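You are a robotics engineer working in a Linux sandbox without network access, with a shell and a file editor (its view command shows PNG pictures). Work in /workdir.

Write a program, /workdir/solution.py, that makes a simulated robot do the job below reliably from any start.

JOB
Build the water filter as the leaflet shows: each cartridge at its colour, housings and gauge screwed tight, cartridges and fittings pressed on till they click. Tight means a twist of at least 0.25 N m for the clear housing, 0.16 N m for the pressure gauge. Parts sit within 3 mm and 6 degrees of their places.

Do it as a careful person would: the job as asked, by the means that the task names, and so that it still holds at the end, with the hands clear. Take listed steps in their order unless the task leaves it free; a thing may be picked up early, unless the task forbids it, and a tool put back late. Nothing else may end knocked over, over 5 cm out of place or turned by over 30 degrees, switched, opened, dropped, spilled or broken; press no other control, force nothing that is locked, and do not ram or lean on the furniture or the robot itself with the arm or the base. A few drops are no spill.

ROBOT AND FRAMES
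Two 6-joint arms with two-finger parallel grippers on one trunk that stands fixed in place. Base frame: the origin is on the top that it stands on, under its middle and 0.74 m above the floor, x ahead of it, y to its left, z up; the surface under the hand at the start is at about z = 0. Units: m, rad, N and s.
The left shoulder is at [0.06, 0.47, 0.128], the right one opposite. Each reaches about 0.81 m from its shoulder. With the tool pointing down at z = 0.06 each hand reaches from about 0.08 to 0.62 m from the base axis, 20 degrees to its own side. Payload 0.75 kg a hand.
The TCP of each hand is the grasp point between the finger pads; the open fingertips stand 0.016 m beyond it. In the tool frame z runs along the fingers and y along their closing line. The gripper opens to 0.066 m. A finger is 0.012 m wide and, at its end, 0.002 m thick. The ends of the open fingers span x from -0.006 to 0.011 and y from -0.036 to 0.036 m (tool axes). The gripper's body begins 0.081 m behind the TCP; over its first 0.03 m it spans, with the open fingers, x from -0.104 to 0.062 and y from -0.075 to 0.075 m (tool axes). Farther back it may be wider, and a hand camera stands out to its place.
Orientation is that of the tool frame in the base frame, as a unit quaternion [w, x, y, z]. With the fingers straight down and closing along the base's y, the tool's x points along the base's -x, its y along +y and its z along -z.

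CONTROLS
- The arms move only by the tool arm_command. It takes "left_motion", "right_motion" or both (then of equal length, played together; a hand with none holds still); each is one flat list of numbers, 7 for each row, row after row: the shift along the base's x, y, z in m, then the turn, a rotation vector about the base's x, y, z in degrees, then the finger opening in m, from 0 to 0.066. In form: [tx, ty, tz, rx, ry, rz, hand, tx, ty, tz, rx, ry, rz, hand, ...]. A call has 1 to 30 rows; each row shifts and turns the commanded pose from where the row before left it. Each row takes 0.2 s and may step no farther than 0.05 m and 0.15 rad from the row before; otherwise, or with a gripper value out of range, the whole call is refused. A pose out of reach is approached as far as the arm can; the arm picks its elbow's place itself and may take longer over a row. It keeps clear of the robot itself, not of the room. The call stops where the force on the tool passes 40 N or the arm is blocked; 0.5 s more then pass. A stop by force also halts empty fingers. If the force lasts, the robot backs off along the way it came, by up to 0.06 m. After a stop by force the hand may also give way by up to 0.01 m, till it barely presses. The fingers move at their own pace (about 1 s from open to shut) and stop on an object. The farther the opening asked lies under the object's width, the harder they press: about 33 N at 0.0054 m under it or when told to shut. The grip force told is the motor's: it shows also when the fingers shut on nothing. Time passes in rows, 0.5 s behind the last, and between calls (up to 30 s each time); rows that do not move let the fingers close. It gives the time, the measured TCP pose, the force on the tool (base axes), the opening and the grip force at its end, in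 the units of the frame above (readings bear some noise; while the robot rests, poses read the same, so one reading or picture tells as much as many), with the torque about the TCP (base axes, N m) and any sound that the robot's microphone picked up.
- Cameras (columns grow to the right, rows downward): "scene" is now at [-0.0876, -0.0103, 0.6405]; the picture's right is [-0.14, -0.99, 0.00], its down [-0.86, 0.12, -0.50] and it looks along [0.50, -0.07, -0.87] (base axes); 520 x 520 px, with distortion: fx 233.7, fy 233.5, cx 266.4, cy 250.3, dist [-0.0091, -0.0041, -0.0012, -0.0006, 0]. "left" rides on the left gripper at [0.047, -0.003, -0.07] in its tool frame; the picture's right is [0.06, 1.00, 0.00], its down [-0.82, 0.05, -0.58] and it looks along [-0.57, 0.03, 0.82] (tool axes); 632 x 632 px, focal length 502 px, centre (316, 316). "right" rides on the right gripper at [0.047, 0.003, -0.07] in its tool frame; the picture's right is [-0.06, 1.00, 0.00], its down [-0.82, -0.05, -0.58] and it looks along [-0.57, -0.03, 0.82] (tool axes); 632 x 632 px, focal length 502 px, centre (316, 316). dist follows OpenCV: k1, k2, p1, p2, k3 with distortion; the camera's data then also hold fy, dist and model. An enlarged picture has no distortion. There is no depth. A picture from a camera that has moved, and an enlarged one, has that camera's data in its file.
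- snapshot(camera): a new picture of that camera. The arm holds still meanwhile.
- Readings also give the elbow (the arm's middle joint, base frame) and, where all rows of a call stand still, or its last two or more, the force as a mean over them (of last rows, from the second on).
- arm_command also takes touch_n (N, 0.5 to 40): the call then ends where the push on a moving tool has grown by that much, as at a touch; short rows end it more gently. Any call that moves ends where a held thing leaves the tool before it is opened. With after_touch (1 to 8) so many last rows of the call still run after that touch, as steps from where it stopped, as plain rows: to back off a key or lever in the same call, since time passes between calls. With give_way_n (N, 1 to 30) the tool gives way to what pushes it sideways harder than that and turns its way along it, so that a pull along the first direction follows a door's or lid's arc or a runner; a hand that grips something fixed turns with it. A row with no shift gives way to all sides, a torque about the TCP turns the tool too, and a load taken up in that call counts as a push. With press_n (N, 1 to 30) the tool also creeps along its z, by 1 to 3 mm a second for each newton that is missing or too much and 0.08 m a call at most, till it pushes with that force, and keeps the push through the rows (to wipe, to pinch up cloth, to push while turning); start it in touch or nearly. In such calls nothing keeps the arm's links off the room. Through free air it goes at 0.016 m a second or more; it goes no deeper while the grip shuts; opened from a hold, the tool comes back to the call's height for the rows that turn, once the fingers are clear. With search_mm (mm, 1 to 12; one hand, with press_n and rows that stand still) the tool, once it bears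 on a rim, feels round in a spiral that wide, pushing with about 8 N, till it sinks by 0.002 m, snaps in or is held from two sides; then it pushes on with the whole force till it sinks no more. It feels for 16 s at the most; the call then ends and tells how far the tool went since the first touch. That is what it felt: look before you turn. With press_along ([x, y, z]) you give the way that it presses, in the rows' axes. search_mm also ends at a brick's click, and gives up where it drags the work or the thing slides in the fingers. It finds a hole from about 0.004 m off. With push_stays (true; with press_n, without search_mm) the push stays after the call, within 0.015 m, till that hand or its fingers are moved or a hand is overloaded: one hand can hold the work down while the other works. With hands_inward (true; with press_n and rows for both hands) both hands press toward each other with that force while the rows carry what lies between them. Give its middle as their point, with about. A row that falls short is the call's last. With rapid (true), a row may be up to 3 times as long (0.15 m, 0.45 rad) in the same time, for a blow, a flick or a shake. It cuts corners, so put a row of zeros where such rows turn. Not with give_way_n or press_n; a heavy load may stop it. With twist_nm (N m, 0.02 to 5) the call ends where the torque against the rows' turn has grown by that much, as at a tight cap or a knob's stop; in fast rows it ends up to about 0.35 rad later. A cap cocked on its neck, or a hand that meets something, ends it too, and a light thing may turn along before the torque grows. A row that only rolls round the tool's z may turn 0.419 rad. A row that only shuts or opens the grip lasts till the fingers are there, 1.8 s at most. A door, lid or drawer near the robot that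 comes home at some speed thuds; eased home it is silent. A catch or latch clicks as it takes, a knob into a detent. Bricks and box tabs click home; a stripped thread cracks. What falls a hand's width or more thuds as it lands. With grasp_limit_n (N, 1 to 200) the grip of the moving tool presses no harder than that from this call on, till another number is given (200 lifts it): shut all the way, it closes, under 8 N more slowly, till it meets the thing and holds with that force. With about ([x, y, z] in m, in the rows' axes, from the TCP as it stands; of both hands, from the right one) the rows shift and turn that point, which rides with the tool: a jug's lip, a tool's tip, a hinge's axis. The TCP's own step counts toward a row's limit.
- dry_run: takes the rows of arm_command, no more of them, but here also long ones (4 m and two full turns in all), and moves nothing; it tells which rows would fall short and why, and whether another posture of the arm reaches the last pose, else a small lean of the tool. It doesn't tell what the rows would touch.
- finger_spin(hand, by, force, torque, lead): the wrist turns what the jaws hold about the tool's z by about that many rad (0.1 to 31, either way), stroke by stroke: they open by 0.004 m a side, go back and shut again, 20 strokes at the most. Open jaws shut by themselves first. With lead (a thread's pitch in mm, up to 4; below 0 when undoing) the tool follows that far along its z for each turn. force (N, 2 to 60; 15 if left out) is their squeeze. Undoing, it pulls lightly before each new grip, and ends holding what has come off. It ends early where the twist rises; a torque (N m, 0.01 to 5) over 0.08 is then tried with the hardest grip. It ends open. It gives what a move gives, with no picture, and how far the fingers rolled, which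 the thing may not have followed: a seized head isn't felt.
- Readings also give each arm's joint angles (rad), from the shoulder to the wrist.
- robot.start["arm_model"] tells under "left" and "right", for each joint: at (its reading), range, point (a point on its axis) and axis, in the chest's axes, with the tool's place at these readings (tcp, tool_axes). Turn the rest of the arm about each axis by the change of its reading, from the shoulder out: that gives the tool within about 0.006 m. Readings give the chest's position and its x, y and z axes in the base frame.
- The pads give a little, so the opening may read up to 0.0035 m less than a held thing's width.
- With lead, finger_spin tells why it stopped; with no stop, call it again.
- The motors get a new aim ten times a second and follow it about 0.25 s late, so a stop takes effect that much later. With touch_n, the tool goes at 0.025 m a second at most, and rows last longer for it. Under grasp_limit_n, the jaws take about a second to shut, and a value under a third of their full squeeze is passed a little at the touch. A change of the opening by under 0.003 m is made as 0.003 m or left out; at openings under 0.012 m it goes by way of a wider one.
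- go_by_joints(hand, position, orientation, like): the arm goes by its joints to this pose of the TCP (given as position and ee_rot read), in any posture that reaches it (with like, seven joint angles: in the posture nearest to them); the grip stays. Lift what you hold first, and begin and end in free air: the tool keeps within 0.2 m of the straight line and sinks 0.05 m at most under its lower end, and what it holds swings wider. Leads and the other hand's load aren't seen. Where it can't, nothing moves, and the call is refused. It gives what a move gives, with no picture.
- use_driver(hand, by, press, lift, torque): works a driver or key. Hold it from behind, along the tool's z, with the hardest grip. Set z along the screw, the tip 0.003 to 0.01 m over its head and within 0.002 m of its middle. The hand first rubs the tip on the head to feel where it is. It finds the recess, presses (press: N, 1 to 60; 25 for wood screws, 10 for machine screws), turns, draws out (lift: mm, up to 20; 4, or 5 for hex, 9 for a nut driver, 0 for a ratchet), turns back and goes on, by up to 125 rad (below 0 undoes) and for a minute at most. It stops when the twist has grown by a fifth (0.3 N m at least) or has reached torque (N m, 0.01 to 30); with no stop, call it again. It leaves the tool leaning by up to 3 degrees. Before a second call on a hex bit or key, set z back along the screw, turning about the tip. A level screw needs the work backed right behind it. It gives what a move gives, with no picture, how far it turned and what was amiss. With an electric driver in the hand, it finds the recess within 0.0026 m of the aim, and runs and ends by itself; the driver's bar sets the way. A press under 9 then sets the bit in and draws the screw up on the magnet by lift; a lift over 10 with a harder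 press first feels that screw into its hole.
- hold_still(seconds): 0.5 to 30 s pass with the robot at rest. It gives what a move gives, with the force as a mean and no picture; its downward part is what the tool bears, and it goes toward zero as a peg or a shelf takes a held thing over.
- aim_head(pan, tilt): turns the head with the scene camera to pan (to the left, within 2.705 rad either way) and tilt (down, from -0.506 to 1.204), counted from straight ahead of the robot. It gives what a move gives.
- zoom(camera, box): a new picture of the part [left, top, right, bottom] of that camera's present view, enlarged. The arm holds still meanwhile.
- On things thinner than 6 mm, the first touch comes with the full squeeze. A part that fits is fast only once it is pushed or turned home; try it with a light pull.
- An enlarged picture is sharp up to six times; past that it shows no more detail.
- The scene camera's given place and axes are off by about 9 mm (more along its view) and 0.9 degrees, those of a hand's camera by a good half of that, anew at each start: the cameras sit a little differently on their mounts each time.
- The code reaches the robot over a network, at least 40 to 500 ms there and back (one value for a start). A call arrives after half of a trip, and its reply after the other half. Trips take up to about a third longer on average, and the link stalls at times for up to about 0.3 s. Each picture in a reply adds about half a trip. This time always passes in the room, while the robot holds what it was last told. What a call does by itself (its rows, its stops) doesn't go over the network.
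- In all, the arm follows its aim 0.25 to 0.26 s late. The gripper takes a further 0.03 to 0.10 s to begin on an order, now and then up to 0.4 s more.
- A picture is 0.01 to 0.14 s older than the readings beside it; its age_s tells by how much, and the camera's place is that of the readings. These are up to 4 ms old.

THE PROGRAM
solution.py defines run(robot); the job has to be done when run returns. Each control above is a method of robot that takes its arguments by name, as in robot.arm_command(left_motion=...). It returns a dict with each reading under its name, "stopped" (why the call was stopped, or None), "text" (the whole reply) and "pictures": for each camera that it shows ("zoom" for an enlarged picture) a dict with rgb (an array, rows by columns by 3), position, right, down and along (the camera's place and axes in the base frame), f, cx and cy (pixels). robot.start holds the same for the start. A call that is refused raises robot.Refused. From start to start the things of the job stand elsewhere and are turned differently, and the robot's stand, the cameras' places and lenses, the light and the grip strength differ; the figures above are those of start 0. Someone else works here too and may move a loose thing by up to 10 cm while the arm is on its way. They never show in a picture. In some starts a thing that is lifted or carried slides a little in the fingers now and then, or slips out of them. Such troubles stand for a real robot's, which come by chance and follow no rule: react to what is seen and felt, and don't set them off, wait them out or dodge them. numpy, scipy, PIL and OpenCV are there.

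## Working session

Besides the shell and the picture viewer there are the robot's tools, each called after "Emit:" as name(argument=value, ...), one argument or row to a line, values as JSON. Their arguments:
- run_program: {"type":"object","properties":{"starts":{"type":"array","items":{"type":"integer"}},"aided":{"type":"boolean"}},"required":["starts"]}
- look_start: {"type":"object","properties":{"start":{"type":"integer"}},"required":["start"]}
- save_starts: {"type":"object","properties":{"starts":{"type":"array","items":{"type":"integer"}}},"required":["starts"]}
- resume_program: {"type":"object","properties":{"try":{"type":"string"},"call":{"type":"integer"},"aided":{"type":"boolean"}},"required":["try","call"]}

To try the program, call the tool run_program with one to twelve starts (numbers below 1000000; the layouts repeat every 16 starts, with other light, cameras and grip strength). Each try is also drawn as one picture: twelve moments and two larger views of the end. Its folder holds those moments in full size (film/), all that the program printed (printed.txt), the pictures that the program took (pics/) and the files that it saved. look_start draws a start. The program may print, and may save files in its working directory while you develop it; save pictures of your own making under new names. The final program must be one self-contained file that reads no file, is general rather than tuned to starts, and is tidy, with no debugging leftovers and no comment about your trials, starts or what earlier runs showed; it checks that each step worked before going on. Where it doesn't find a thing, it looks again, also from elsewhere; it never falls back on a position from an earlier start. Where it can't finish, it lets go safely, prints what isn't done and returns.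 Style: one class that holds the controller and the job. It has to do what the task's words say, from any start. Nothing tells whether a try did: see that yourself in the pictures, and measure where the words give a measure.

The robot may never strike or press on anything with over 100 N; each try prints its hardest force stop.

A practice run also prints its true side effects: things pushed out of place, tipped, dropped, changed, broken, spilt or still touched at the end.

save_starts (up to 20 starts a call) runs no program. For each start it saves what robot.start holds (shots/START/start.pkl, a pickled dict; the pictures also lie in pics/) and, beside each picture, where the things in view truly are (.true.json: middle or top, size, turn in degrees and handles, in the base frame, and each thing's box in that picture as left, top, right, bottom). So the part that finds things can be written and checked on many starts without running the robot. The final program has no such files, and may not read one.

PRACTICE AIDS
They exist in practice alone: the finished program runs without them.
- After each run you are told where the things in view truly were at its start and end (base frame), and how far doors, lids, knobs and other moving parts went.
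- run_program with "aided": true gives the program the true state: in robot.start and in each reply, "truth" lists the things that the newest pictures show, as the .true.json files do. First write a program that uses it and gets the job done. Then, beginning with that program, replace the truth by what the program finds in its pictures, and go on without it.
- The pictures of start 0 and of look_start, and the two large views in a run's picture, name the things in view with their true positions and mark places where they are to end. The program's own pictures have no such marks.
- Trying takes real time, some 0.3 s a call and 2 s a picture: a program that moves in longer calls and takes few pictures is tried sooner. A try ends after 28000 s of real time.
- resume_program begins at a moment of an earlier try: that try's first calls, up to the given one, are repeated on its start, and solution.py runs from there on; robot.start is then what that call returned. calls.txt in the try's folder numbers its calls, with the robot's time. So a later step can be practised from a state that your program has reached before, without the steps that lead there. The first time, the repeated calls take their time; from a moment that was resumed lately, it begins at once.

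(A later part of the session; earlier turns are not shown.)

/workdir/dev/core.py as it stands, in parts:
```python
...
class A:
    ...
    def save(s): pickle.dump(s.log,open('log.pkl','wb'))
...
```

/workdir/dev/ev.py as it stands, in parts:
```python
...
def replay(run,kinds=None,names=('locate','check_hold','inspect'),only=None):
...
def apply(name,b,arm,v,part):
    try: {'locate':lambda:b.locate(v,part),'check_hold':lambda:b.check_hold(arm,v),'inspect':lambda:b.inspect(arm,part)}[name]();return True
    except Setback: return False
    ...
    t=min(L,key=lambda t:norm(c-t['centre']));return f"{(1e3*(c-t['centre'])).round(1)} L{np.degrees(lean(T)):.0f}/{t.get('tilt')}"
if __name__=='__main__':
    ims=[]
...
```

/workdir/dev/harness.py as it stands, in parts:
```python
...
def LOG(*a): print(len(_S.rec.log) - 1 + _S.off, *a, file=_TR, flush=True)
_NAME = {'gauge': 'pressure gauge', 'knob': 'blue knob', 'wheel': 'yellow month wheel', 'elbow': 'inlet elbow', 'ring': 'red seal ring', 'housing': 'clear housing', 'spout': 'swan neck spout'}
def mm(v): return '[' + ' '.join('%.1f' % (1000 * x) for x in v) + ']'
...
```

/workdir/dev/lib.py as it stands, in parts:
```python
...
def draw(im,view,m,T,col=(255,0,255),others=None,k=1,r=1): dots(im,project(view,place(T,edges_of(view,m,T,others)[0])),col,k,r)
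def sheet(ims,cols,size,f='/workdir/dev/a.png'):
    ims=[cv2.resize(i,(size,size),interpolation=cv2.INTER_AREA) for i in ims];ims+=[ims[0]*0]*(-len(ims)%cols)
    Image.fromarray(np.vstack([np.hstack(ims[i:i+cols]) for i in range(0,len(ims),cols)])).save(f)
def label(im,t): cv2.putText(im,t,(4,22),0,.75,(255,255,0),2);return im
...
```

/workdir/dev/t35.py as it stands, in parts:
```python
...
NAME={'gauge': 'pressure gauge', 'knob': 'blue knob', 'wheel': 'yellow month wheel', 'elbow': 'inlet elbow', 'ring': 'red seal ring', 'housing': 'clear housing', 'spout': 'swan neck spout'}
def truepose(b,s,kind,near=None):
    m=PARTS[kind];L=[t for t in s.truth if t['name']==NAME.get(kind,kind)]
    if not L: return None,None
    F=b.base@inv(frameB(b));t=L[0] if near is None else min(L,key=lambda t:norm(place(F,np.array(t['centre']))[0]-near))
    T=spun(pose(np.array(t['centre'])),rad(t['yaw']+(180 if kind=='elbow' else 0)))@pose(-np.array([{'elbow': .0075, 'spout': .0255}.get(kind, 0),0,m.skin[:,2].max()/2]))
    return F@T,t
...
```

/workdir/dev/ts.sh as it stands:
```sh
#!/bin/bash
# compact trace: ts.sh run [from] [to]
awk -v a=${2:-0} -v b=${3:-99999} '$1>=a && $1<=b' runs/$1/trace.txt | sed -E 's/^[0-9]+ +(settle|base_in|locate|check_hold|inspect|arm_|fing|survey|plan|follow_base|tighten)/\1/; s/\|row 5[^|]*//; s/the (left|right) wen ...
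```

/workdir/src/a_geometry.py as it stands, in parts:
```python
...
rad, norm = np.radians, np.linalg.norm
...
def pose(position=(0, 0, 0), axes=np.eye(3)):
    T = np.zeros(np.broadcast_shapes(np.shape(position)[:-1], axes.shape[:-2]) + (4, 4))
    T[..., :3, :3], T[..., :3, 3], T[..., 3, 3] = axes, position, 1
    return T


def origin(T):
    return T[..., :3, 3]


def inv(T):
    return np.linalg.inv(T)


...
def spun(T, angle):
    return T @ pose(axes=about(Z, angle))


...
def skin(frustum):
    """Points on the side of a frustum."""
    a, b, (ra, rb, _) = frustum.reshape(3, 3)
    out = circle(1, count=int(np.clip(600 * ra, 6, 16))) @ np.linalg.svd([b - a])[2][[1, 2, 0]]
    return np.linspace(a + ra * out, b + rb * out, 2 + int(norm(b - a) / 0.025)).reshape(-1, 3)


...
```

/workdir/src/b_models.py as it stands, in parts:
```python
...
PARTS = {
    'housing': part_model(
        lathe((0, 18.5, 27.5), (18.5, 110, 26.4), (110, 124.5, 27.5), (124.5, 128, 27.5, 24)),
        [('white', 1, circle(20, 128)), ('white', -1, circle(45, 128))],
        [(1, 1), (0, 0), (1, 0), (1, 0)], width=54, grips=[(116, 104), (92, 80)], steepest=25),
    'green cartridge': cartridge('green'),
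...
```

```bash
cd /workdir; dmesg 2>/dev/null | grep -i "killed process" | tail -3 | cut -c1-160; for r in 115 122 125; do echo "--- $r"; dev/ts.sh 037_start$r | grep -E "SETBACK|spout|== housing|black|pop" | cut -c1-520; done
```

```text
--- 115
459 == black cartridge t896 F[-0.9 0.3 0.0] q0.78 plan left black cartridge at [0.183 0.155] tilt8 c0.4 loc [0.3 -0.2 -0.3] L0/0 q0.76 s[-0.4 0.8 -0.3] hold [-0.3 -1.5 -0.2] L1/2 w0.0343 q0.69 B[-0.7 -1.6 -0.4] q0.89 s[0.1 0.2 1.4] hold [-0.9 -1.2 0.5] L0/1 w0.0343 q0.69 went[-0.0018, 0.0018, -0.0092]|it sank and bears again, or is held from two sides hold [-0.4 -1.6 -0.0] L1/1 w0.0343 q0.80 snap B[-0.7 -1.3 -0.3] q0.76 inspect rel[-0.2 -0.0 0.7] [-0.2 0.2 0.7] L0/0 q0.78 
569 == housing t1106 F[-0.6 0.3 0.0] q0.80 plan right housing at [ 0.505 -0.21 ] tilt16 c1.5 loc [-0.3 -0.1 0.9] L0/0 q0.59 s[0.3 -0.3 -0.6] hold [-0.3 0.4 5.2] L1/1 w0.0517 q0.70 B[-0.5 -0.2 -0.1] q0.90 s[0.2 -0.5 1.1] s[-0.5 0.6 1.9] s[1.0 0.2 1.3] hold [0.2 0.4 4.4] L0/0 w0.0517 q0.49 went[-0.0009, -0.0013, -0.0001] hold [-0.9 0.1 4.8] L0/0 w0.0513 q0.61 hold [-0.7 0.0 6.6] L1/1 w0.0513 q0.58 B[-2.7 -2.0 -0.5] q0.89 s[0.4 -0.0 1.3] s[1.2 1.2 3.3] s[0.3 -0.4 1.9] hold [0.4 -0.2 4.9] L0/0 w0.0513 q0.56 went[-0.000
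645 == housing t1287 F[-7.8 20.5 0.0] q0.70 plan left housing at [0.379 0.02 ] tilt16 c1.6 653 SETBACK the housing is not where it was 
653 == housing t1307 F[-7.8 20.5 0.0] q0.70 survey missing ['housing'] q-0.21 plan right housing at [ 0.255 -0.262] tilt16 c2.1 loc [0.5 -0.0 -0.2] L0/0 q0.50 s[-0.2 -0.3 -0.7] right hand out of reach, approached as far as the arm can: row 23 (row 23: the arm is stretched 740 SETBACK the right arm stopped: out of reach s[1.1 1.9 -0.5] 
749 == housing t1511 F[-7.8 20.5 0.0] q0.70 survey missing ['housing'] q-0.31 plan right housing at [ 0.303 -0.235] tilt16 c2.1 loc [-0.1 0.4 0.7] L0/0 q0.50 s[0.0 -0.1 -0.7] hold [0.5 3.1 -0.5] L3/7 w0.0524 q0.51 hold [0.9 5.4 -0.2] L13/7 w0.0520 q0.37 hold [-0.4 -0.1 -1.0] L12/13 w0.0517 q0.39 B[-7.6 20.7 0.0] q0.89 s[-13.4 -19.9 4.5] the force on the tool passed its limit at 46 N (the readings are from after 849 SETBACK the right arm stopped: stopped in the force on the tool passed its limit at 46 N (the reading
857 == housing t1742 F[-7.8 20.5 0.0] q0.70 survey missing ['housing'] q-0.18 plan right housing at [ 0.225 -0.38 ] tilt16 c2.1 loc [-0.1 -1.0 -0.7] L0/0 q0.59 s[0.1 0.6 -0.3] hold [4.6 22.8 -11.2] L8/52 w0.0517 q0.25 hold [3.6 20.6 -8.2] L4/44 w0.0517 q0.16 hold [2.8 18.7 -4.9] L0/40 w0.0517 q0.21 B[-7.8 20.5 0.0] s[0.3 -0.3 0.5] s[1.9 1.5 3.4] s[3.2 15.3 49.9] 962 SETBACK the housing does not lie in the fingers as it should s[-0.7 0.3 -0.1] 
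972 == housing t1996 F[-7.8 20.5 0.0] q0.70 survey missing ['housing'] q-0.22 plan right housing at [ 0.315 -0.34 ] tilt0 c3.3 relay loc [0.2 -0.8 -0.3] L0/0 q0.72 s[-0.3 0.3 -0.4] hold [0.1 -0.6 0.7] L0/0 w0.0537 q0.72 s[-0.3 -1.0 1.9] 
1063 == housing t2211 F[-7.8 20.5 0.0] q0.69 survey missing ['housing'] q-0.19 plan left housing at [ 0.14 -0.04] tilt0 c0.1 loc [-0.2 0.2 0.3] L0/0 q0.65 s[-0.5 0.1 0.3] hold [-1.6 0.1 1.1] L1/1 w0.0537 q0.51 B[-9.0 19.9 -0.2] q0.57 s[-0.1 0.7 -0.9] s[0.4 0.6 1.1] s[0.0 -1.5 1.3] hold [-1.7 -0.4 0.3] L0/0 w0.0537 q0.63 B[-8.5 20.1 -0.7] q0.59 inspect rel[-0.2 -0.6 8.3] [-0.3 -0.6 0.3] L0/0 q0.64 
1170 == housing t2454 F[-7.7 20.4 0.0] q0.68 loc [-0.2 -0.4 0.6] L0/0 q0.60 s[0.1 0.2 0.8] the torque grew by the amount asked tighten True 0.61 B[-8.7 20.8 -0.3] q0.46 inspect rel[-0.5 0.2 0.3] [0.5 -0.8 0.3] L0/0 q0.65 
1206 == housing t2555 F[-8.6 21.6 0.0] q0.67 survey missing ['housing'] q-0.24 1278 SETBACK no loose housing is in sight 
1278 == spout t2726 F[-8.6 21.6 0.0] q0.67 survey missing ['housing'] q-0.11 plan right spout at [ 0.134 -0.199] tilt0 c1.2 loc [4.4 -0.6 0.8] L0/0 dyaw4.5 q0.28 s[1.0 -0.3 -0.5] 1295 SETBACK the spout does not lie in the fingers as it should s[0.1 0.3 0.1] 
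1306 == spout t2790 F[-8.6 21.6 0.0] q0.67 survey missing ['housing'] q-0.20 plan right spout at [ 0.303 -0.237] tilt0 c0.9 loc [1.8 -1.6 0.4] L0/0 dyaw4.3 q0.39 s[-0.3 0.4 0.5] hold [-4.4 -3.4 -3.3] L7/0 dyaw-9.3 w0.0078 q0.43 hold [-3.5 -4.3 -3.1] L1/7 dyaw-8.7 w0.0078 q0.44 B[-8.6 21.6 0.0] s[-0.4 0.0 0.1] hold [-4.1 -4.6 -3.6] L1/5 dyaw-7.7 w0.0082 q0.38 went[0.0002, -0.0059, -0.0112]|it sank and bears again, or is held from two sides hold [-8.1 -8.0 -4.3] L8/2 dyaw-18.5 w0.0082 q0.26 snap B[-8.4 21.2 0.1] q0.6
1344 == spout t2887 F[-8.6 21.6 0.0] q0.67 survey missing ['housing'] q-0.04 plan left spout at [0.486 0.159] tilt0 c5.1 relay 1363 SETBACK the spout is not where it was 
1363 == spout t2952 F[-8.5 21.6 0.0] q0.67 survey missing ['housing'] q-0.22 plan right spout at [ 0.327 -0.565] tilt0 c1.5 1422 SETBACK the spout is not where it was 
1422 == spout t3126 F[-8.5 21.6 0.0] q0.67 survey missing ['housing', 'spout'] q-0.16 1490 SETBACK no loose spout is in sight 
--- 122
430 == black cartridge t795 F[-0.7 0.3 0.0] q0.84 plan left black cartridge at [0.08 0.152] tilt0 c0.0 loc [1.0 1.2 0.4] L0/0 q0.84 s[-0.4 0.7 -0.1] hold [-0.2 0.2 0.4] L1/1 w0.0344 q0.77 B[-0.8 -0.1 0.2] q0.93 s[-0.1 -0.9 0.9] hold [0.5 0.3 -0.1] L1/0 w0.0344 q0.75 went[0.0014, -0.0012, -0.0078]|it sank and bears again, or is held from two sides hold [0.9 0.4 0.2] L5/5 w0.0344 q0.62 B[-0.5 -0.3 -0.1] q0.77 inspect rel[-0.5 -1.0 9.9] [-0.2 1.3 2.9] L0/3 q0.60 
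464 == black cartridge t851 F[-0.6 0.3 0.0] q0.84 s[-0.3 0.1 -0.4] B[-1.0 -0.2 -0.0] q0.81 inspect rel[0.1 0.4 4.9] [0.4 -0.1 -0.1] L0/0 q0.75 
479 == black cartridge t881 F[-0.7 0.3 0.0] q0.84 s[-0.8 0.8 -0.2] snap B[-1.1 -0.2 -0.0] q0.78 inspect rel[0.1 0.4 0.2] [0.4 0.8 0.2] L0/0 q0.78 
547 == housing t1002 F[-0.6 0.2 0.0] q0.85 plan right housing at [ 0.537 -0.202] tilt16 c1.5 loc [-0.3 -0.3 0.9] L0/0 q0.54 s[-0.1 0.4 -0.2] hold [-0.4 -0.4 2.1] L0/0 w0.0515 q0.52 B[-0.6 0.3 -0.2] q0.86 s[-0.3 -0.6 1.0] s[-0.5 -1.4 -0.3] s[0.1 -0.2 -1.2] hold [0.5 0.6 -1.4] L1/0 w0.0515 q0.48 B[-1.0 -0.2 0.7] q0.69 inspect rel[0.4 0.5 7.7] [0.6 0.8 -0.3] L0/0 q0.53 
587 == housing t1069 F[-0.6 0.2 0.0] q0.84 loc [0.4 0.5 0.1] L0/0 q0.65 s[0.3 -0.2 -0.6] the torque grew by the amount asked tighten True 0.52 B[-0.8 -0.3 0.3] q0.78 inspect rel[0.0 0.1 0.7] [0.5 0.6 0.7] L0/0 q0.62 
629 == housing t1181 F[-0.6 0.2 0.0] q0.82 plan left housing at [ 0.175 -0.168] tilt24 c2.5 loc [-0.6 0.0 0.3] L0/0 q0.68 s[0.3 0.6 1.7] hold [0.1 -0.1 0.9] L1/1 w0.0539 q0.39 B[-1.0 -0.7 0.1] q0.71 s[-0.7 -0.2 1.2] s[-0.6 1.0 -0.2] s[0.1 -0.7 -1.2] hold [-0.2 1.0 -0.3] L0/0 w0.0539 q0.44 B[-0.6 0.6 0.6] q0.73 inspect rel[-0.0 0.1 7.6] [-0.0 0.5 -0.4] L0/0 q0.56 
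665 == housing t1245 F[-0.5 0.1 0.0] q0.83 loc [-0.1 0.4 0.2] L0/0 q0.67 s[-0.2 -0.7 0.9] the torque grew by the amount asked tighten True 0.63 B[-0.8 0.0 0.5] q0.78 inspect rel[-0.1 0.4 0.2] [-0.1 0.7 0.2] L0/0 q0.66 
700 == housing t1336 F[-0.6 0.3 0.0] q0.81 plan right housing at [ 0.245 -0.268] tilt0 c0.0 loc [-0.5 -0.8 1.6] L0/0 q0.62 s[-0.4 0.7 0.8] hold [1.0 -0.1 1.0] L2/1 w0.0536 q0.64 B[-0.3 0.8 0.8] q0.88 s[0.5 -0.1 -0.1] s[1.1 -0.1 1.6] s[-0.4 -0.6 0.6] hold [-0.7 0.0 0.7] L0/0 w0.0536 q0.57 B[-0.6 -0.2 0.8] q0.74 inspect rel[0.1 -0.1 7.5] [-0.1 0.3 -0.5] L0/0 q0.65 
736 == housing t1392 F[-0.5 -0.0 0.0] q0.80 loc [-0.3 0.0 0.9] L0/0 q0.63 s[1.0 -0.4 0.7] the torque grew by the amount asked tighten True 0.56 B[-1.0 0.0 0.9] q0.77 inspect rel[-0.1 0.3 0.6] [-0.2 0.2 0.6] L0/0 q0.63 
770 == spout t1479 F[-0.7 -0.1 0.0] q0.78 plan right spout at [ 0.269 -0.426] tilt0 c1.0 loc [-1.7 3.0 -0.1] L0/0 dyaw-7.8 q0.25 s[-0.7 -0.1 -1.0] hold [-9.8 -3.0 -0.5] L6/2 dyaw-20.3 w0.0077 q0.24 hold [-15.3 -7.3 0.9] L3/5 dyaw-33.0 w0.0077 q0.31 hold [-21.6 -10.0 -1.6] L2/9 dyaw-56.0 w0.0077 q0.23 794 SETBACK the base is not where it was s[-2.0 -1.2 -0.4] 
804 == spout t1554 F[-0.7 -0.1 0.0] q0.78 plan right spout at [ 0.293 -0.265] tilt0 c0.9 856 SETBACK the spout is not where it was 
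856 == spout t1697 F[-0.7 -0.1 0.0] q0.78 plan left spout at [0.499 0.229] tilt0 c5.3 relay 888 SETBACK the spout is not where it was 
888 == spout t1794 F[-0.7 -0.1 0.0] q0.78 plan right spout at [ 0.296 -0.265] tilt0 c1.1 loc [38.7 49.9 58.1] L0/96 dyaw-141.3 q0.23 959 SETBACK the spout is not where it was 
959 == spout t1989 F[-0.7 -0.1 0.0] q0.78 plan right spout at [ 0.296 -0.265] tilt0 c1.3 loc [66.7 45.8 58.1] L0/96 dyaw144.2 q0.21 s[-0.8 -0.6 0.1] 1029 SETBACK the spout is not in the fingers 
1032 == spout t2190 F[-0.7 -0.1 0.0] q0.79 plan right spout at [ 0.295 -0.265] tilt0 c1.3 loc [61.4 50.1 58.2] L0/96 dyaw157.7 q0.21 s[-0.3 -0.3 -0.4] 1103 SETBACK the spout is not in the fingers 
1106 == spout t2389 F[-0.7 -0.1 0.0] q0.79 plan right spout at [ 0.279 -0.257] tilt0 c1.0 loc [24.8 33.3 58.6] L0/96 dyaw-105.3 q0.28 loc [24.1 32.4 58.6] L0/96 dyaw-96.1 q0.20 s[-0.1 -0.7 0.3] 1152 SETBACK the spout is not in the fingers 
--- 125
275 == elbow t558 F[-0.1 -0.0 0.0] q0.87 loc [-0.1 -1.3 0.7] L0/0 dyaw0.1 q0.34 s[0.2 -1.1 1.0] hold [-0.2 -0.8 0.7] L4/0 dyaw0.2 w0.0238 q0.51 B[-0.5 -1.3 -0.4] q0.59 pop hold [-1.1 -0.8 0.7] L4/0 dyaw0.0 w0.0238 q0.51 B[-0.9 -1.6 -0.2] q0.63 snap B[-0.8 -1.1 -0.3] q0.81 inspect rel[0.5 -0.0 1.0] [-0.1 -0.0 0.9] L0/0 dyaw-0.3 yaw-0.3 q0.32 
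470 == black cartridge t899 F[-0.1 -0.1 0.0] q0.84 plan left black cartridge at [0.208 0.19 ] tilt16 c1.8 loc [0.6 -0.1 -0.8] L0/0 q0.71 s[0.1 0.1 -0.3] hold [-1.2 1.9 0.1] L0/0 w0.0346 q0.86 B[-1.2 0.9 0.7] q0.86 s[-0.6 -0.1 0.9] hold [-1.5 1.6 -0.3] L0/0 w0.0346 q0.86 went[0.0005, -0.0018, -0.0084]|it sank and bears again, or is held from two sides hold [-1.7 -0.0 -0.0] L1/4 w0.0346 q0.74 B[-1.2 1.0 0.4] q0.80 inspect rel[0.0 -1.1 6.2] [-0.1 -0.3 -0.8] L0/2 q0.48 
504 == black cartridge t960 F[-0.1 -0.1 0.0] q0.83 s[0.9 -0.7 -0.9] snap B[-0.5 0.2 0.1] q0.86 inspect rel[-0.2 -0.5 0.0] [-0.4 -0.7 0.0] L0/1 q0.58 
593 == housing t1127 F[-0.1 -0.2 0.0] q0.82 plan right housing at [ 0.317 -0.355] tilt16 c1.0 loc [-0.1 -0.3 1.1] L0/0 q0.60 s[0.8 0.0 -0.1] hold [-0.4 -0.1 0.9] L1/1 w0.0536 q0.36 B[-0.9 0.0 0.2] q0.70 s[0.4 -0.0 -1.9] s[-0.5 -1.5 3.5] s[-0.5 -0.6 -0.6] hold [-0.8 0.3 38.1] L1/0 w0.0536 q0.28 went[-0.0002, -0.0004, -0.0001] hold [-1.0 0.8 36.3] L9/0 w0.0536 q0.37 hold [1.3 4.5 35.0] L0/8 w0.0536 q0.42 B[-3.3 -6.2 -0.2] q0.74 s[0.2 -0.4 0.1] s[0.8 -0.3 1.8] s[0.9 1.1 25.0] hold [-0.9 -0.4 42.7] L2/0 w0.0536 q0.41 w
677 == housing t1314 F[-2.7 -6.7 0.0] q0.75 plan right housing at [ 0.473 -0.393] tilt16 c1.0 704 SETBACK the housing is not where it was 
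704 == housing t1371 F[-2.7 -6.8 0.0] q0.76 survey missing ['housing'] q-0.15 plan right housing at [ 0.447 -0.317] tilt16 c1.0 loc [-0.6 -0.1 1.3] L0/0 q0.70 s[-1.1 -0.8 0.3] hold [-0.3 0.1 0.3] L0/0 w0.0536 q0.53 B[-3.6 -6.9 0.4] q0.61 s[-0.1 0.6 1.1] s[-1.2 1.3 2.2] s[0.5 -0.3 0.4] hold [-0.4 0.0 0.4] L0/0 w0.0536 q0.30 B[-3.4 -6.9 0.3] q0.68 inspect rel[0.3 0.4 7.7] [0.6 0.4 -0.3] L0/0 q0.62 
809 == housing t1574 F[-2.7 -6.8 0.0] q0.74 loc [-0.1 0.3 0.4] L0/0 q0.53 s[-0.2 -0.4 1.2] the torque grew by the amount asked tighten True 0.66 B[-3.2 -6.8 0.1] q0.62 inspect rel[0.3 0.3 0.3] [0.5 0.2 0.3] L0/0 q0.58 
846 == housing t1667 F[-2.8 -6.8 0.0] q0.73 survey missing ['housing'] q-0.15 plan right housing at [ 0.057 -0.295] tilt0 c4.5 relay loc [-0.3 0.8 1.2] L0/0 q0.73 s[-0.3 0.3 -0.2] hold [-0.9 -0.6 0.8] L1/1 w0.0536 q0.66 s[1.2 -0.9 1.3] 
947 == housing t1899 F[-2.8 -6.8 0.0] q0.73 survey missing ['housing'] q-0.25 plan left housing at [0.182 0.042] tilt16 c1.5 loc [-0.5 -0.1 1.1] L0/0 q0.75 s[1.4 -1.6 1.8] hold [-0.0 -1.9 0.6] L1/0 w0.0522 q0.46 B[-2.5 -7.8 0.7] q0.77 s[1.0 -0.6 -0.3] s[0.5 1.9 1.3] s[1.0 -0.2 2.5] hold [-0.2 -0.2 -2.5] L0/0 w0.0522 q0.48 B[-3.0 -7.2 0.5] q0.73 inspect rel[-0.1 0.1 8.1] [-0.3 0.2 0.1] L0/0 q0.56 
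1066 == housing t2148 F[-2.7 -6.7 0.0] q0.73 loc [0.2 -0.1 1.2] L0/0 q0.66 s[-0.2 -0.8 -1.1] left hand out of reach, approached as far as the arm can: row 1 (row 1: the arm is stretched; s 1084 SETBACK the left arm stopped: out of reach 
1084 == housing t2198 F[5.5 6.2 0.0] q0.71 loc [-0.9 0.3 5.5] L0/0 q0.50 s[1.4 -0.0 0.6] the torque grew by the amount asked tighten True 0.57 B[5.6 5.7 0.8] q0.78 inspect rel[-0.1 0.1 0.6] [0.1 -0.3 0.6] L0/0 q0.64 
1113 == housing t2270 F[5.5 6.2 0.0] q0.74 survey missing ['housing'] q-0.15 1192 SETBACK no loose housing is in sight 
1192 == spout t2448 F[5.5 6.2 0.0] q0.73 survey missing ['housing'] q-0.03 plan right spout at [ 0.222 -0.293] tilt0 c0.9 loc [-0.4 0.7 -0.2] L0/0 dyaw-0.6 q0.35 s[0.3 0.4 -0.2] hold [-0.2 -3.0 -2.7] L5/1 dyaw0.3 w0.0079 q0.27 hold [-0.2 -2.5 -1.7] L2/7 dyaw0.2 w0.0079 q0.21 B[5.7 6.5 0.8] q0.56 s[0.1 0.0 -0.9] hold [-14.8 1.1 -7.2] L1/6 dyaw-32.5 w0.0079 q0.30 B[5.9 6.4 0.8] q0.76 1223 SETBACK the spout is not on its 
1223 == spout t2520 F[5.5 6.2 0.0] q0.73 survey missing ['housing'] q-0.10 plan right spout at [ 0.278 -0.239] tilt0 c1.0 1262 SETBACK the spout is not where it was 
1262 == spout t2636 F[5.5 6.2 0.0] q0.73 survey missing ['housing'] q-0.17 plan left spout at [0.532 0.092] tilt16 c5.5 relay 1324 SETBACK the spout is not where it was 
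1324 == spout t2819 F[5.5 6.2 0.0] q0.73 survey missing ['housing'] q-0.19 plan right spout at [ 0.269 -0.242] tilt0 c0.9 1363 SETBACK the spout is not where it was 
1363 == spout t2936 F[5.5 6.2 0.0] q0.73 survey missing ['housing', 'spout'] q-0.14 1442 SETBACK no loose spout is in sight 
```

```bash
cd /workdir/dev; cat > t41.py <<'E'
from ev import *
ims=[]
for run,only in (('037_start113',range(773,803)),('037_start122',range(770,795)),('037_start115',range(1306,1345)),('037_start125',range(1192,1224))):
    k=0
    for name,s,b,arm,v,part in replay(run,['spout'],only=only):
        T,t=truepose(b,s,'spout') if False else (None,None)
        ok=apply(name,b,arm,v,part)
        im=(255*(s.pic['rgb']/255.)**.7).astype('u1');draw(im,v,part.model,part.T)
        if k<2 or name=='inspect': ims.append(label(im,f'{run[-3:]} {s.i} {name[:5]}'))
        k+=1
sheet(ims,4,400)
E
python t41.py
```

```text
(no output)
```

View /workdir/dev/a.png

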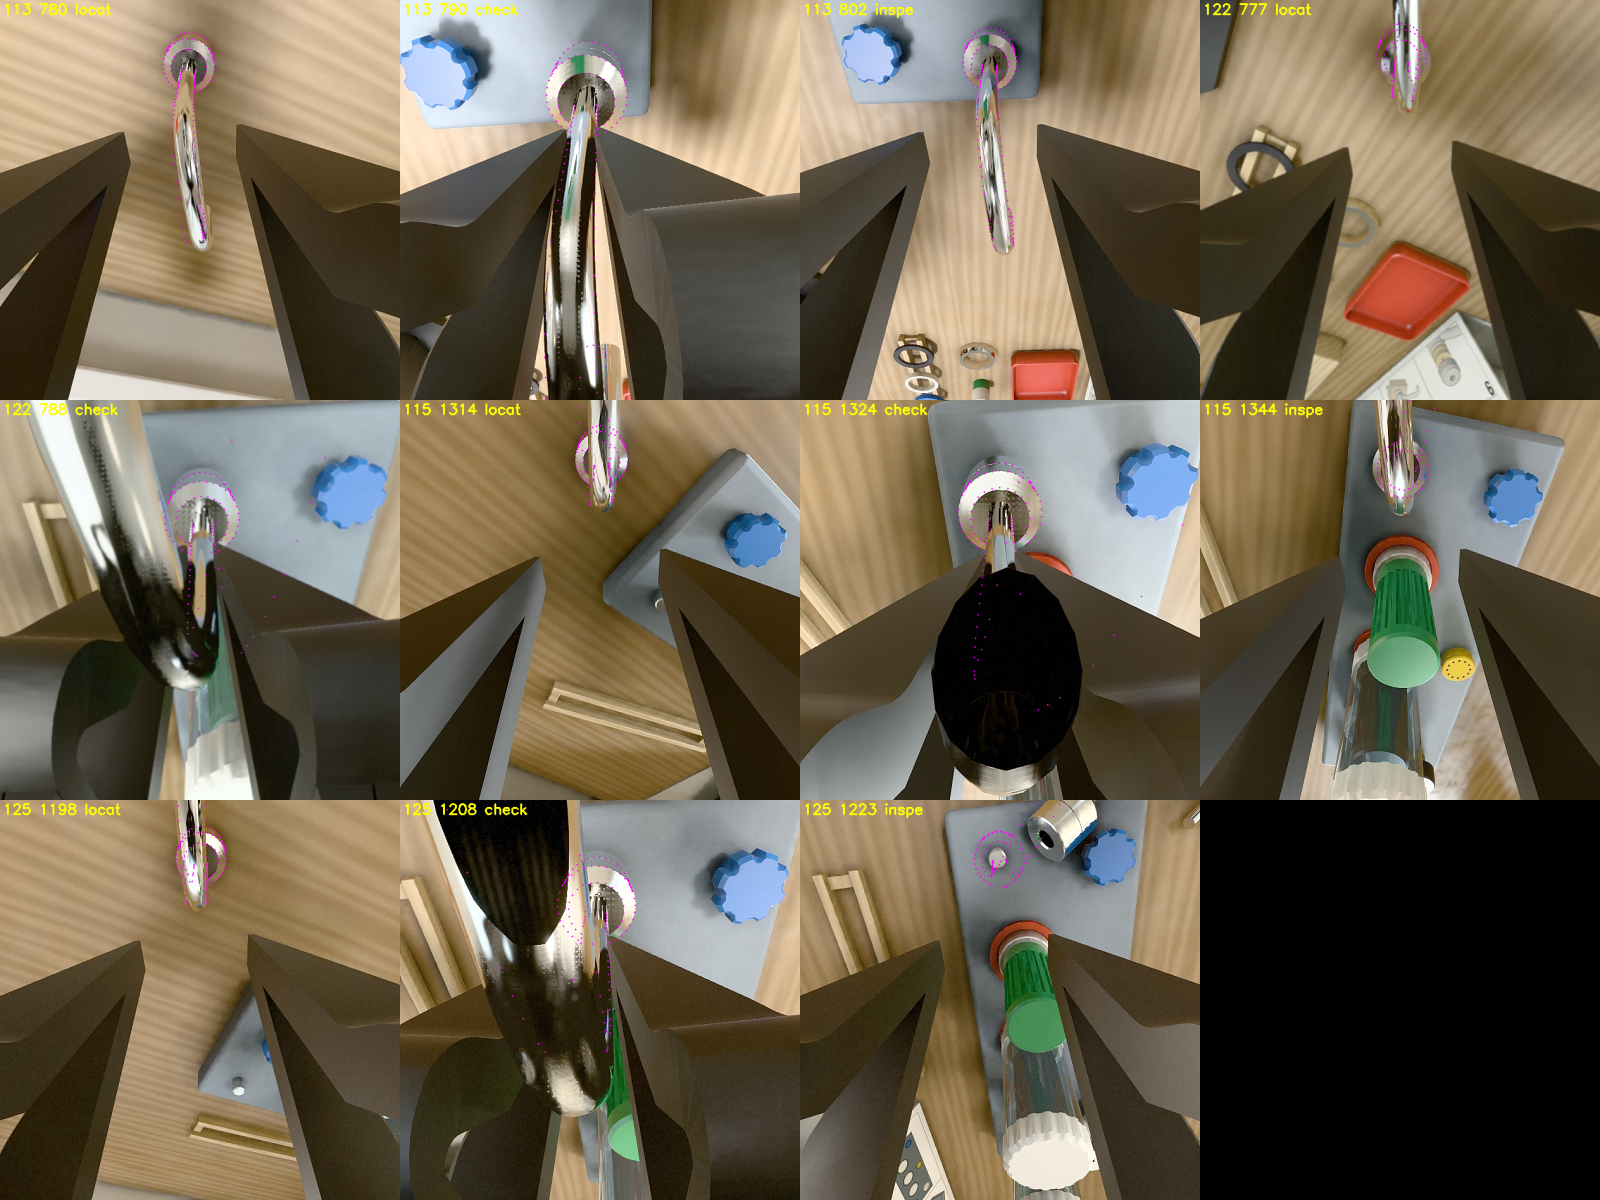

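```bash
cd /workdir/dev; cat > t42.py <<'E'
from ev import *
def tp(b,s,kind):
    m=PARTS[kind];L=[t for t in s.truth if t['name']==NAME.get(kind,kind)]
    if not L: return None,None
    t=L[0];B=pose([min((.265,.315,.365),key=lambda x:abs(x-b.B0[0,3])),min((0,-.05),key=lambda y:abs(y-b.B0[1,3])),0])
    T=spun(pose(np.array(t['centre'])),rad(t['yaw']+(180 if kind=='elbow' else 0)))@pose(-np.array([{'elbow': .0075, 'spout': .0255}.get(kind, 0),0,m.skin[:,2].max()/2]))
    return b.B0@inv(B)@T,t
if __name__=='__main__':
  ims=[]
  for run,only in (('037_start113',[780,790,802]),('037_start122',[777]),('037_start125',[1198]),('037_start115',[1344])):
    for name,s,b,arm,v,part in replay(run,['spout'],only=only):
        T,t=tp(b,s,'spout');print(t)
        ok=apply(name,b,arm,v,part)
        im=(255*(cv2.resize(s.pic['rgb'],None,fx=2,fy=2,interpolation=cv2.INTER_CUBIC)/255.)**.7).astype('u1');draw(im,v,part.model,part.T,k=2);draw(im,v,part.model,T,(0,255,255),k=2)
        ims.append(label(im[:900,470:770].copy(),f'{run[-3:]} {s.i} {name[:5]}'))
  Image.fromarray(np.hstack(ims)).save('a.png')
E
python t42.py
```

```text
{'name': 'swan neck spout', 'centre': [0.452, -0.369, 0.07], 'size': [0.083, 0.032, 0.141], 'yaw': 27.0, 'tilt': 0, 'foot_top_z': [0.0, 0.141]}
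{'name': 'swan neck spout', 'centre': [0.35, -0.183, 0.135], 'size': [0.083, 0.032, 0.141], 'yaw': -87.0, 'tilt': 0, 'foot_top_z': [0.064, 0.205]}
{'name': 'swan neck spout', 'centre': [0.35, -0.184, 0.104], 'size': [0.083, 0.032, 0.141], 'yaw': -85.0, 'tilt': 0, 'foot_top_z': [0.033, 0.174]}
{'name': 'swan neck spout', 'centre': [0.259, -0.398, 0.07], 'size': [0.083, 0.032, 0.141], 'yaw': 123.0, 'tilt': 0, 'foot_top_z': [0.0, 0.141]}
{'name': 'swan neck spout', 'centre': [0.194, -0.317, 0.07], 'size': [0.083, 0.032, 0.141], 'yaw': -158.0, 'tilt': 0, 'foot_top_z': [0.0, 0.141]}
{'name': 'swan neck spout', 'centre': [0.353, -0.161, 0.104], 'size': [0.083, 0.032, 0.141], 'yaw': -75.0, 'tilt': 0, 'foot_top_z': [0.033, 0.174]}
```

View /workdir/dev/a.png

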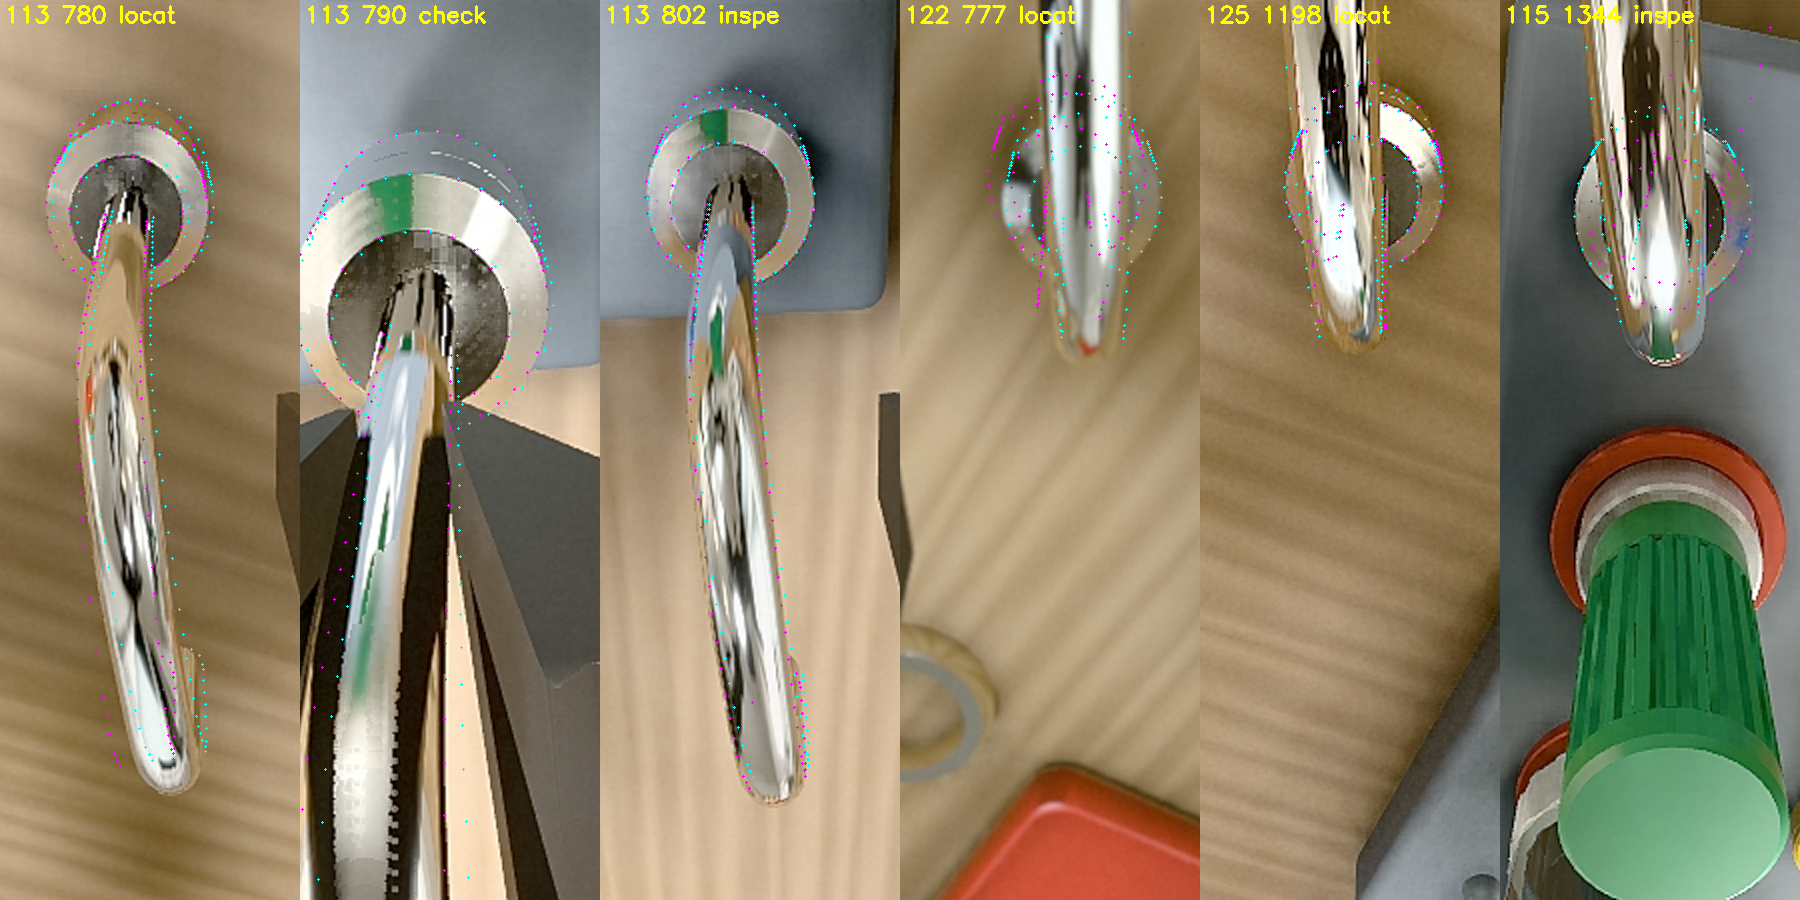

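```bash
cd /workdir; dev/ts.sh 037_start115 569 644 | cut -c1-1300; dev/ts.sh 037_start115 653 748| cut -c1-900;  dev/ts.sh 037_start125 593 676; dev/ts.sh 037_start125 1066 1084; cd dev; cat calls.py; cat > t43.py <<'E'
from t42 import *
ims=[]
for run,only in (('037_start115',range(569,645)),('037_start125',range(593,677)),('037_start115',range(749,962))):
    k=0
    for name,s,b,arm,v,part in replay(run,['housing'],only=only,names=('check_hold',)):
        ok=apply(name,b,arm,v,part)
        im=(255*(s.pic['rgb']/255.)**.7).astype('u1');draw(im,v,part.model,part.T,r=2)
        t=min([t for t in s.truth if t['name']=='clear housing'],key=lambda t:norm(origin(part.T)+.06*Z-t['centre']))
        if k<4: ims.append(label(im,f"{run[-3:]} {s.i} z{t['centre'][2]} L{t['tilt']}"))
        k+=1
sheet(ims,4,400)
E
python t43.py
```

```text
B[-0.7 -0.1 -0.2] q0.86 inspect rel[-0.1 0.1 0.6] [-0.7 0.6 0.6] L0/0 q0.82 
569 == housing t1106 F[-0.6 0.3 0.0] q0.80 plan right housing at [ 0.505 -0.21 ] tilt16 c1.5 loc [-0.3 -0.1 0.9] L0/0 q0.59 s[0.3 -0.3 -0.6] hold [-0.3 0.4 5.2] L1/1 w0.0517 q0.70 B[-0.5 -0.2 -0.1] q0.90 s[0.2 -0.5 1.1] s[-0.5 0.6 1.9] s[1.0 0.2 1.3] hold [0.2 0.4 4.4] L0/0 w0.0517 q0.49 went[-0.0009, -0.0013, -0.0001] hold [-0.9 0.1 4.8] L0/0 w0.0513 q0.61 hold [-0.7 0.0 6.6] L1/1 w0.0513 q0.58 B[-2.7 -2.0 -0.5] q0.89 s[0.4 -0.0 1.3] s[1.2 1.2 3.3] s[0.3 -0.4 1.9] hold [0.4 -0.2 4.9] L0/0 w0.0513 q0.56 went[-0.0002, -0.0003, -0.0002] hold [0.2 -0.4 4.7] L0/0 w0.0513 q0.66 hold [-0.3 0.3 4.7] L1/1 w0.0513 q0.52 B[-5.7 -7.2 -0.7] q0.87 s[0.0 -0.2 0.3] s[-0.0 -0.1 1.7] s[-0.0 -0.8 0.3] hold [-0.0 -0.4 4.3] L0/0 w0.0513 q0.55 went[-0.0002, -0.0005, -0.0002] hold [0.1 -0.6 4.5] L1/0 w0.0513 q0.46 641 SETBACK the housing does not go onto its the held thing left the tool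 
653 SETBACK the housing is not where it was 
653 == housing t1307 F[-7.8 20.5 0.0] q0.70 survey missing ['housing'] q-0.21 plan right housing at [ 0.255 -0.262] tilt16 c2.1 loc [0.5 -0.0 -0.2] L0/0 q0.50 s[-0.2 -0.3 -0.7] right hand out of reach, approached as far as the arm can: row 23 (row 23: the arm is stretched 740 SETBACK the right arm stopped: out of reach s[1.1 1.9 -0.5] 
B[-0.5 0.1 0.3] q0.89 inspect rel[-0.3 -0.0 0.6] [-0.5 -0.3 0.6] L0/0 q0.75 
593 == housing t1127 F[-0.1 -0.2 0.0] q0.82 plan right housing at [ 0.317 -0.355] tilt16 c1.0 loc [-0.1 -0.3 1.1] L0/0 q0.60 s[0.8 0.0 -0.1] hold [-0.4 -0.1 0.9] L1/1 w0.0536 q0.36 B[-0.9 0.0 0.2] q0.70 s[0.4 -0.0 -1.9] s[-0.5 -1.5 3.5] s[-0.5 -0.6 -0.6] hold [-0.8 0.3 38.1] L1/0 w0.0536 q0.28 went[-0.0002, -0.0004, -0.0001] hold [-1.0 0.8 36.3] L9/0 w0.0536 q0.37 hold [1.3 4.5 35.0] L0/8 w0.0536 q0.42 B[-3.3 -6.2 -0.2] q0.74 s[0.2 -0.4 0.1] s[0.8 -0.3 1.8] s[0.9 1.1 25.0] hold [-0.9 -0.4 42.7] L2/0 w0.0536 q0.41 went[0.0, 0.0, -0.0002] hold [-1.1 0.4 36.1] L3/0 w0.0536 q0.39 hold [-0.2 0.1 37.2] L1/2 w0.0536 q0.41 B[-2.9 -6.0 -0.2] q0.77 s[-0.4 -1.0 2.0] s[-0.7 0.8 1.9] s[0.5 0.4 27.3] hold [-1.1 -0.3 39.9] L3/0 w0.0536 q0.45 went[0.0, -0.0001, -0.0003] hold [-1.5 -0.4 40.6] L4/0 w0.0536 q0.41 672 SETBACK the housing does not go onto its the held thing left the tool 
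B[-3.0 -7.2 0.5] q0.73 inspect rel[-0.1 0.1 8.1] [-0.3 0.2 0.1] L0/0 q0.56 
1066 == housing t2148 F[-2.7 -6.7 0.0] q0.73 loc [0.2 -0.1 1.2] L0/0 q0.66 s[-0.2 -0.8 -1.1] left hand out of reach, approached as far as the arm can: row 1 (row 1: the arm is stretched; s 1084 SETBACK the left arm stopped: out of reach 
1084 == housing t2198 
from lib import *
run,a,b=sys.argv[1],int(sys.argv[2]),int(sys.argv[3]);L=load(run)
for i in range(a,min(b+1,len(L))):
    n,kw,r=L[i]
    if isinstance(r,str): print(i,n,r[:200]);continue
    h=next((k[:-7] for k in kw if k.endswith('_motion')),kw.get('hand'))
    if not h: print(i,n);continue
    m=np.reshape(kw.get(h+'_motion',[0]*7),(-1,7));T=readpose(r,h)
    print(i,h[0],len(m),(1e3*m[:,:3].sum(0)).round(1),m[:,3:6].sum(0).round(1),'g%.0f'%(1e3*m[-1,6]),'->',(1e3*origin(T)).round(1),'tilt%.0f'%np.degrees(np.pi-lean(T)),'F',np.round(r[h+'_ft_force']),'w%.1f'%(1e3*r[h+'_grip_width']),{k:v for k,v in kw.items() if not k.endswith('_motion')} or '',(r['stopped'] or '')[:70])
```

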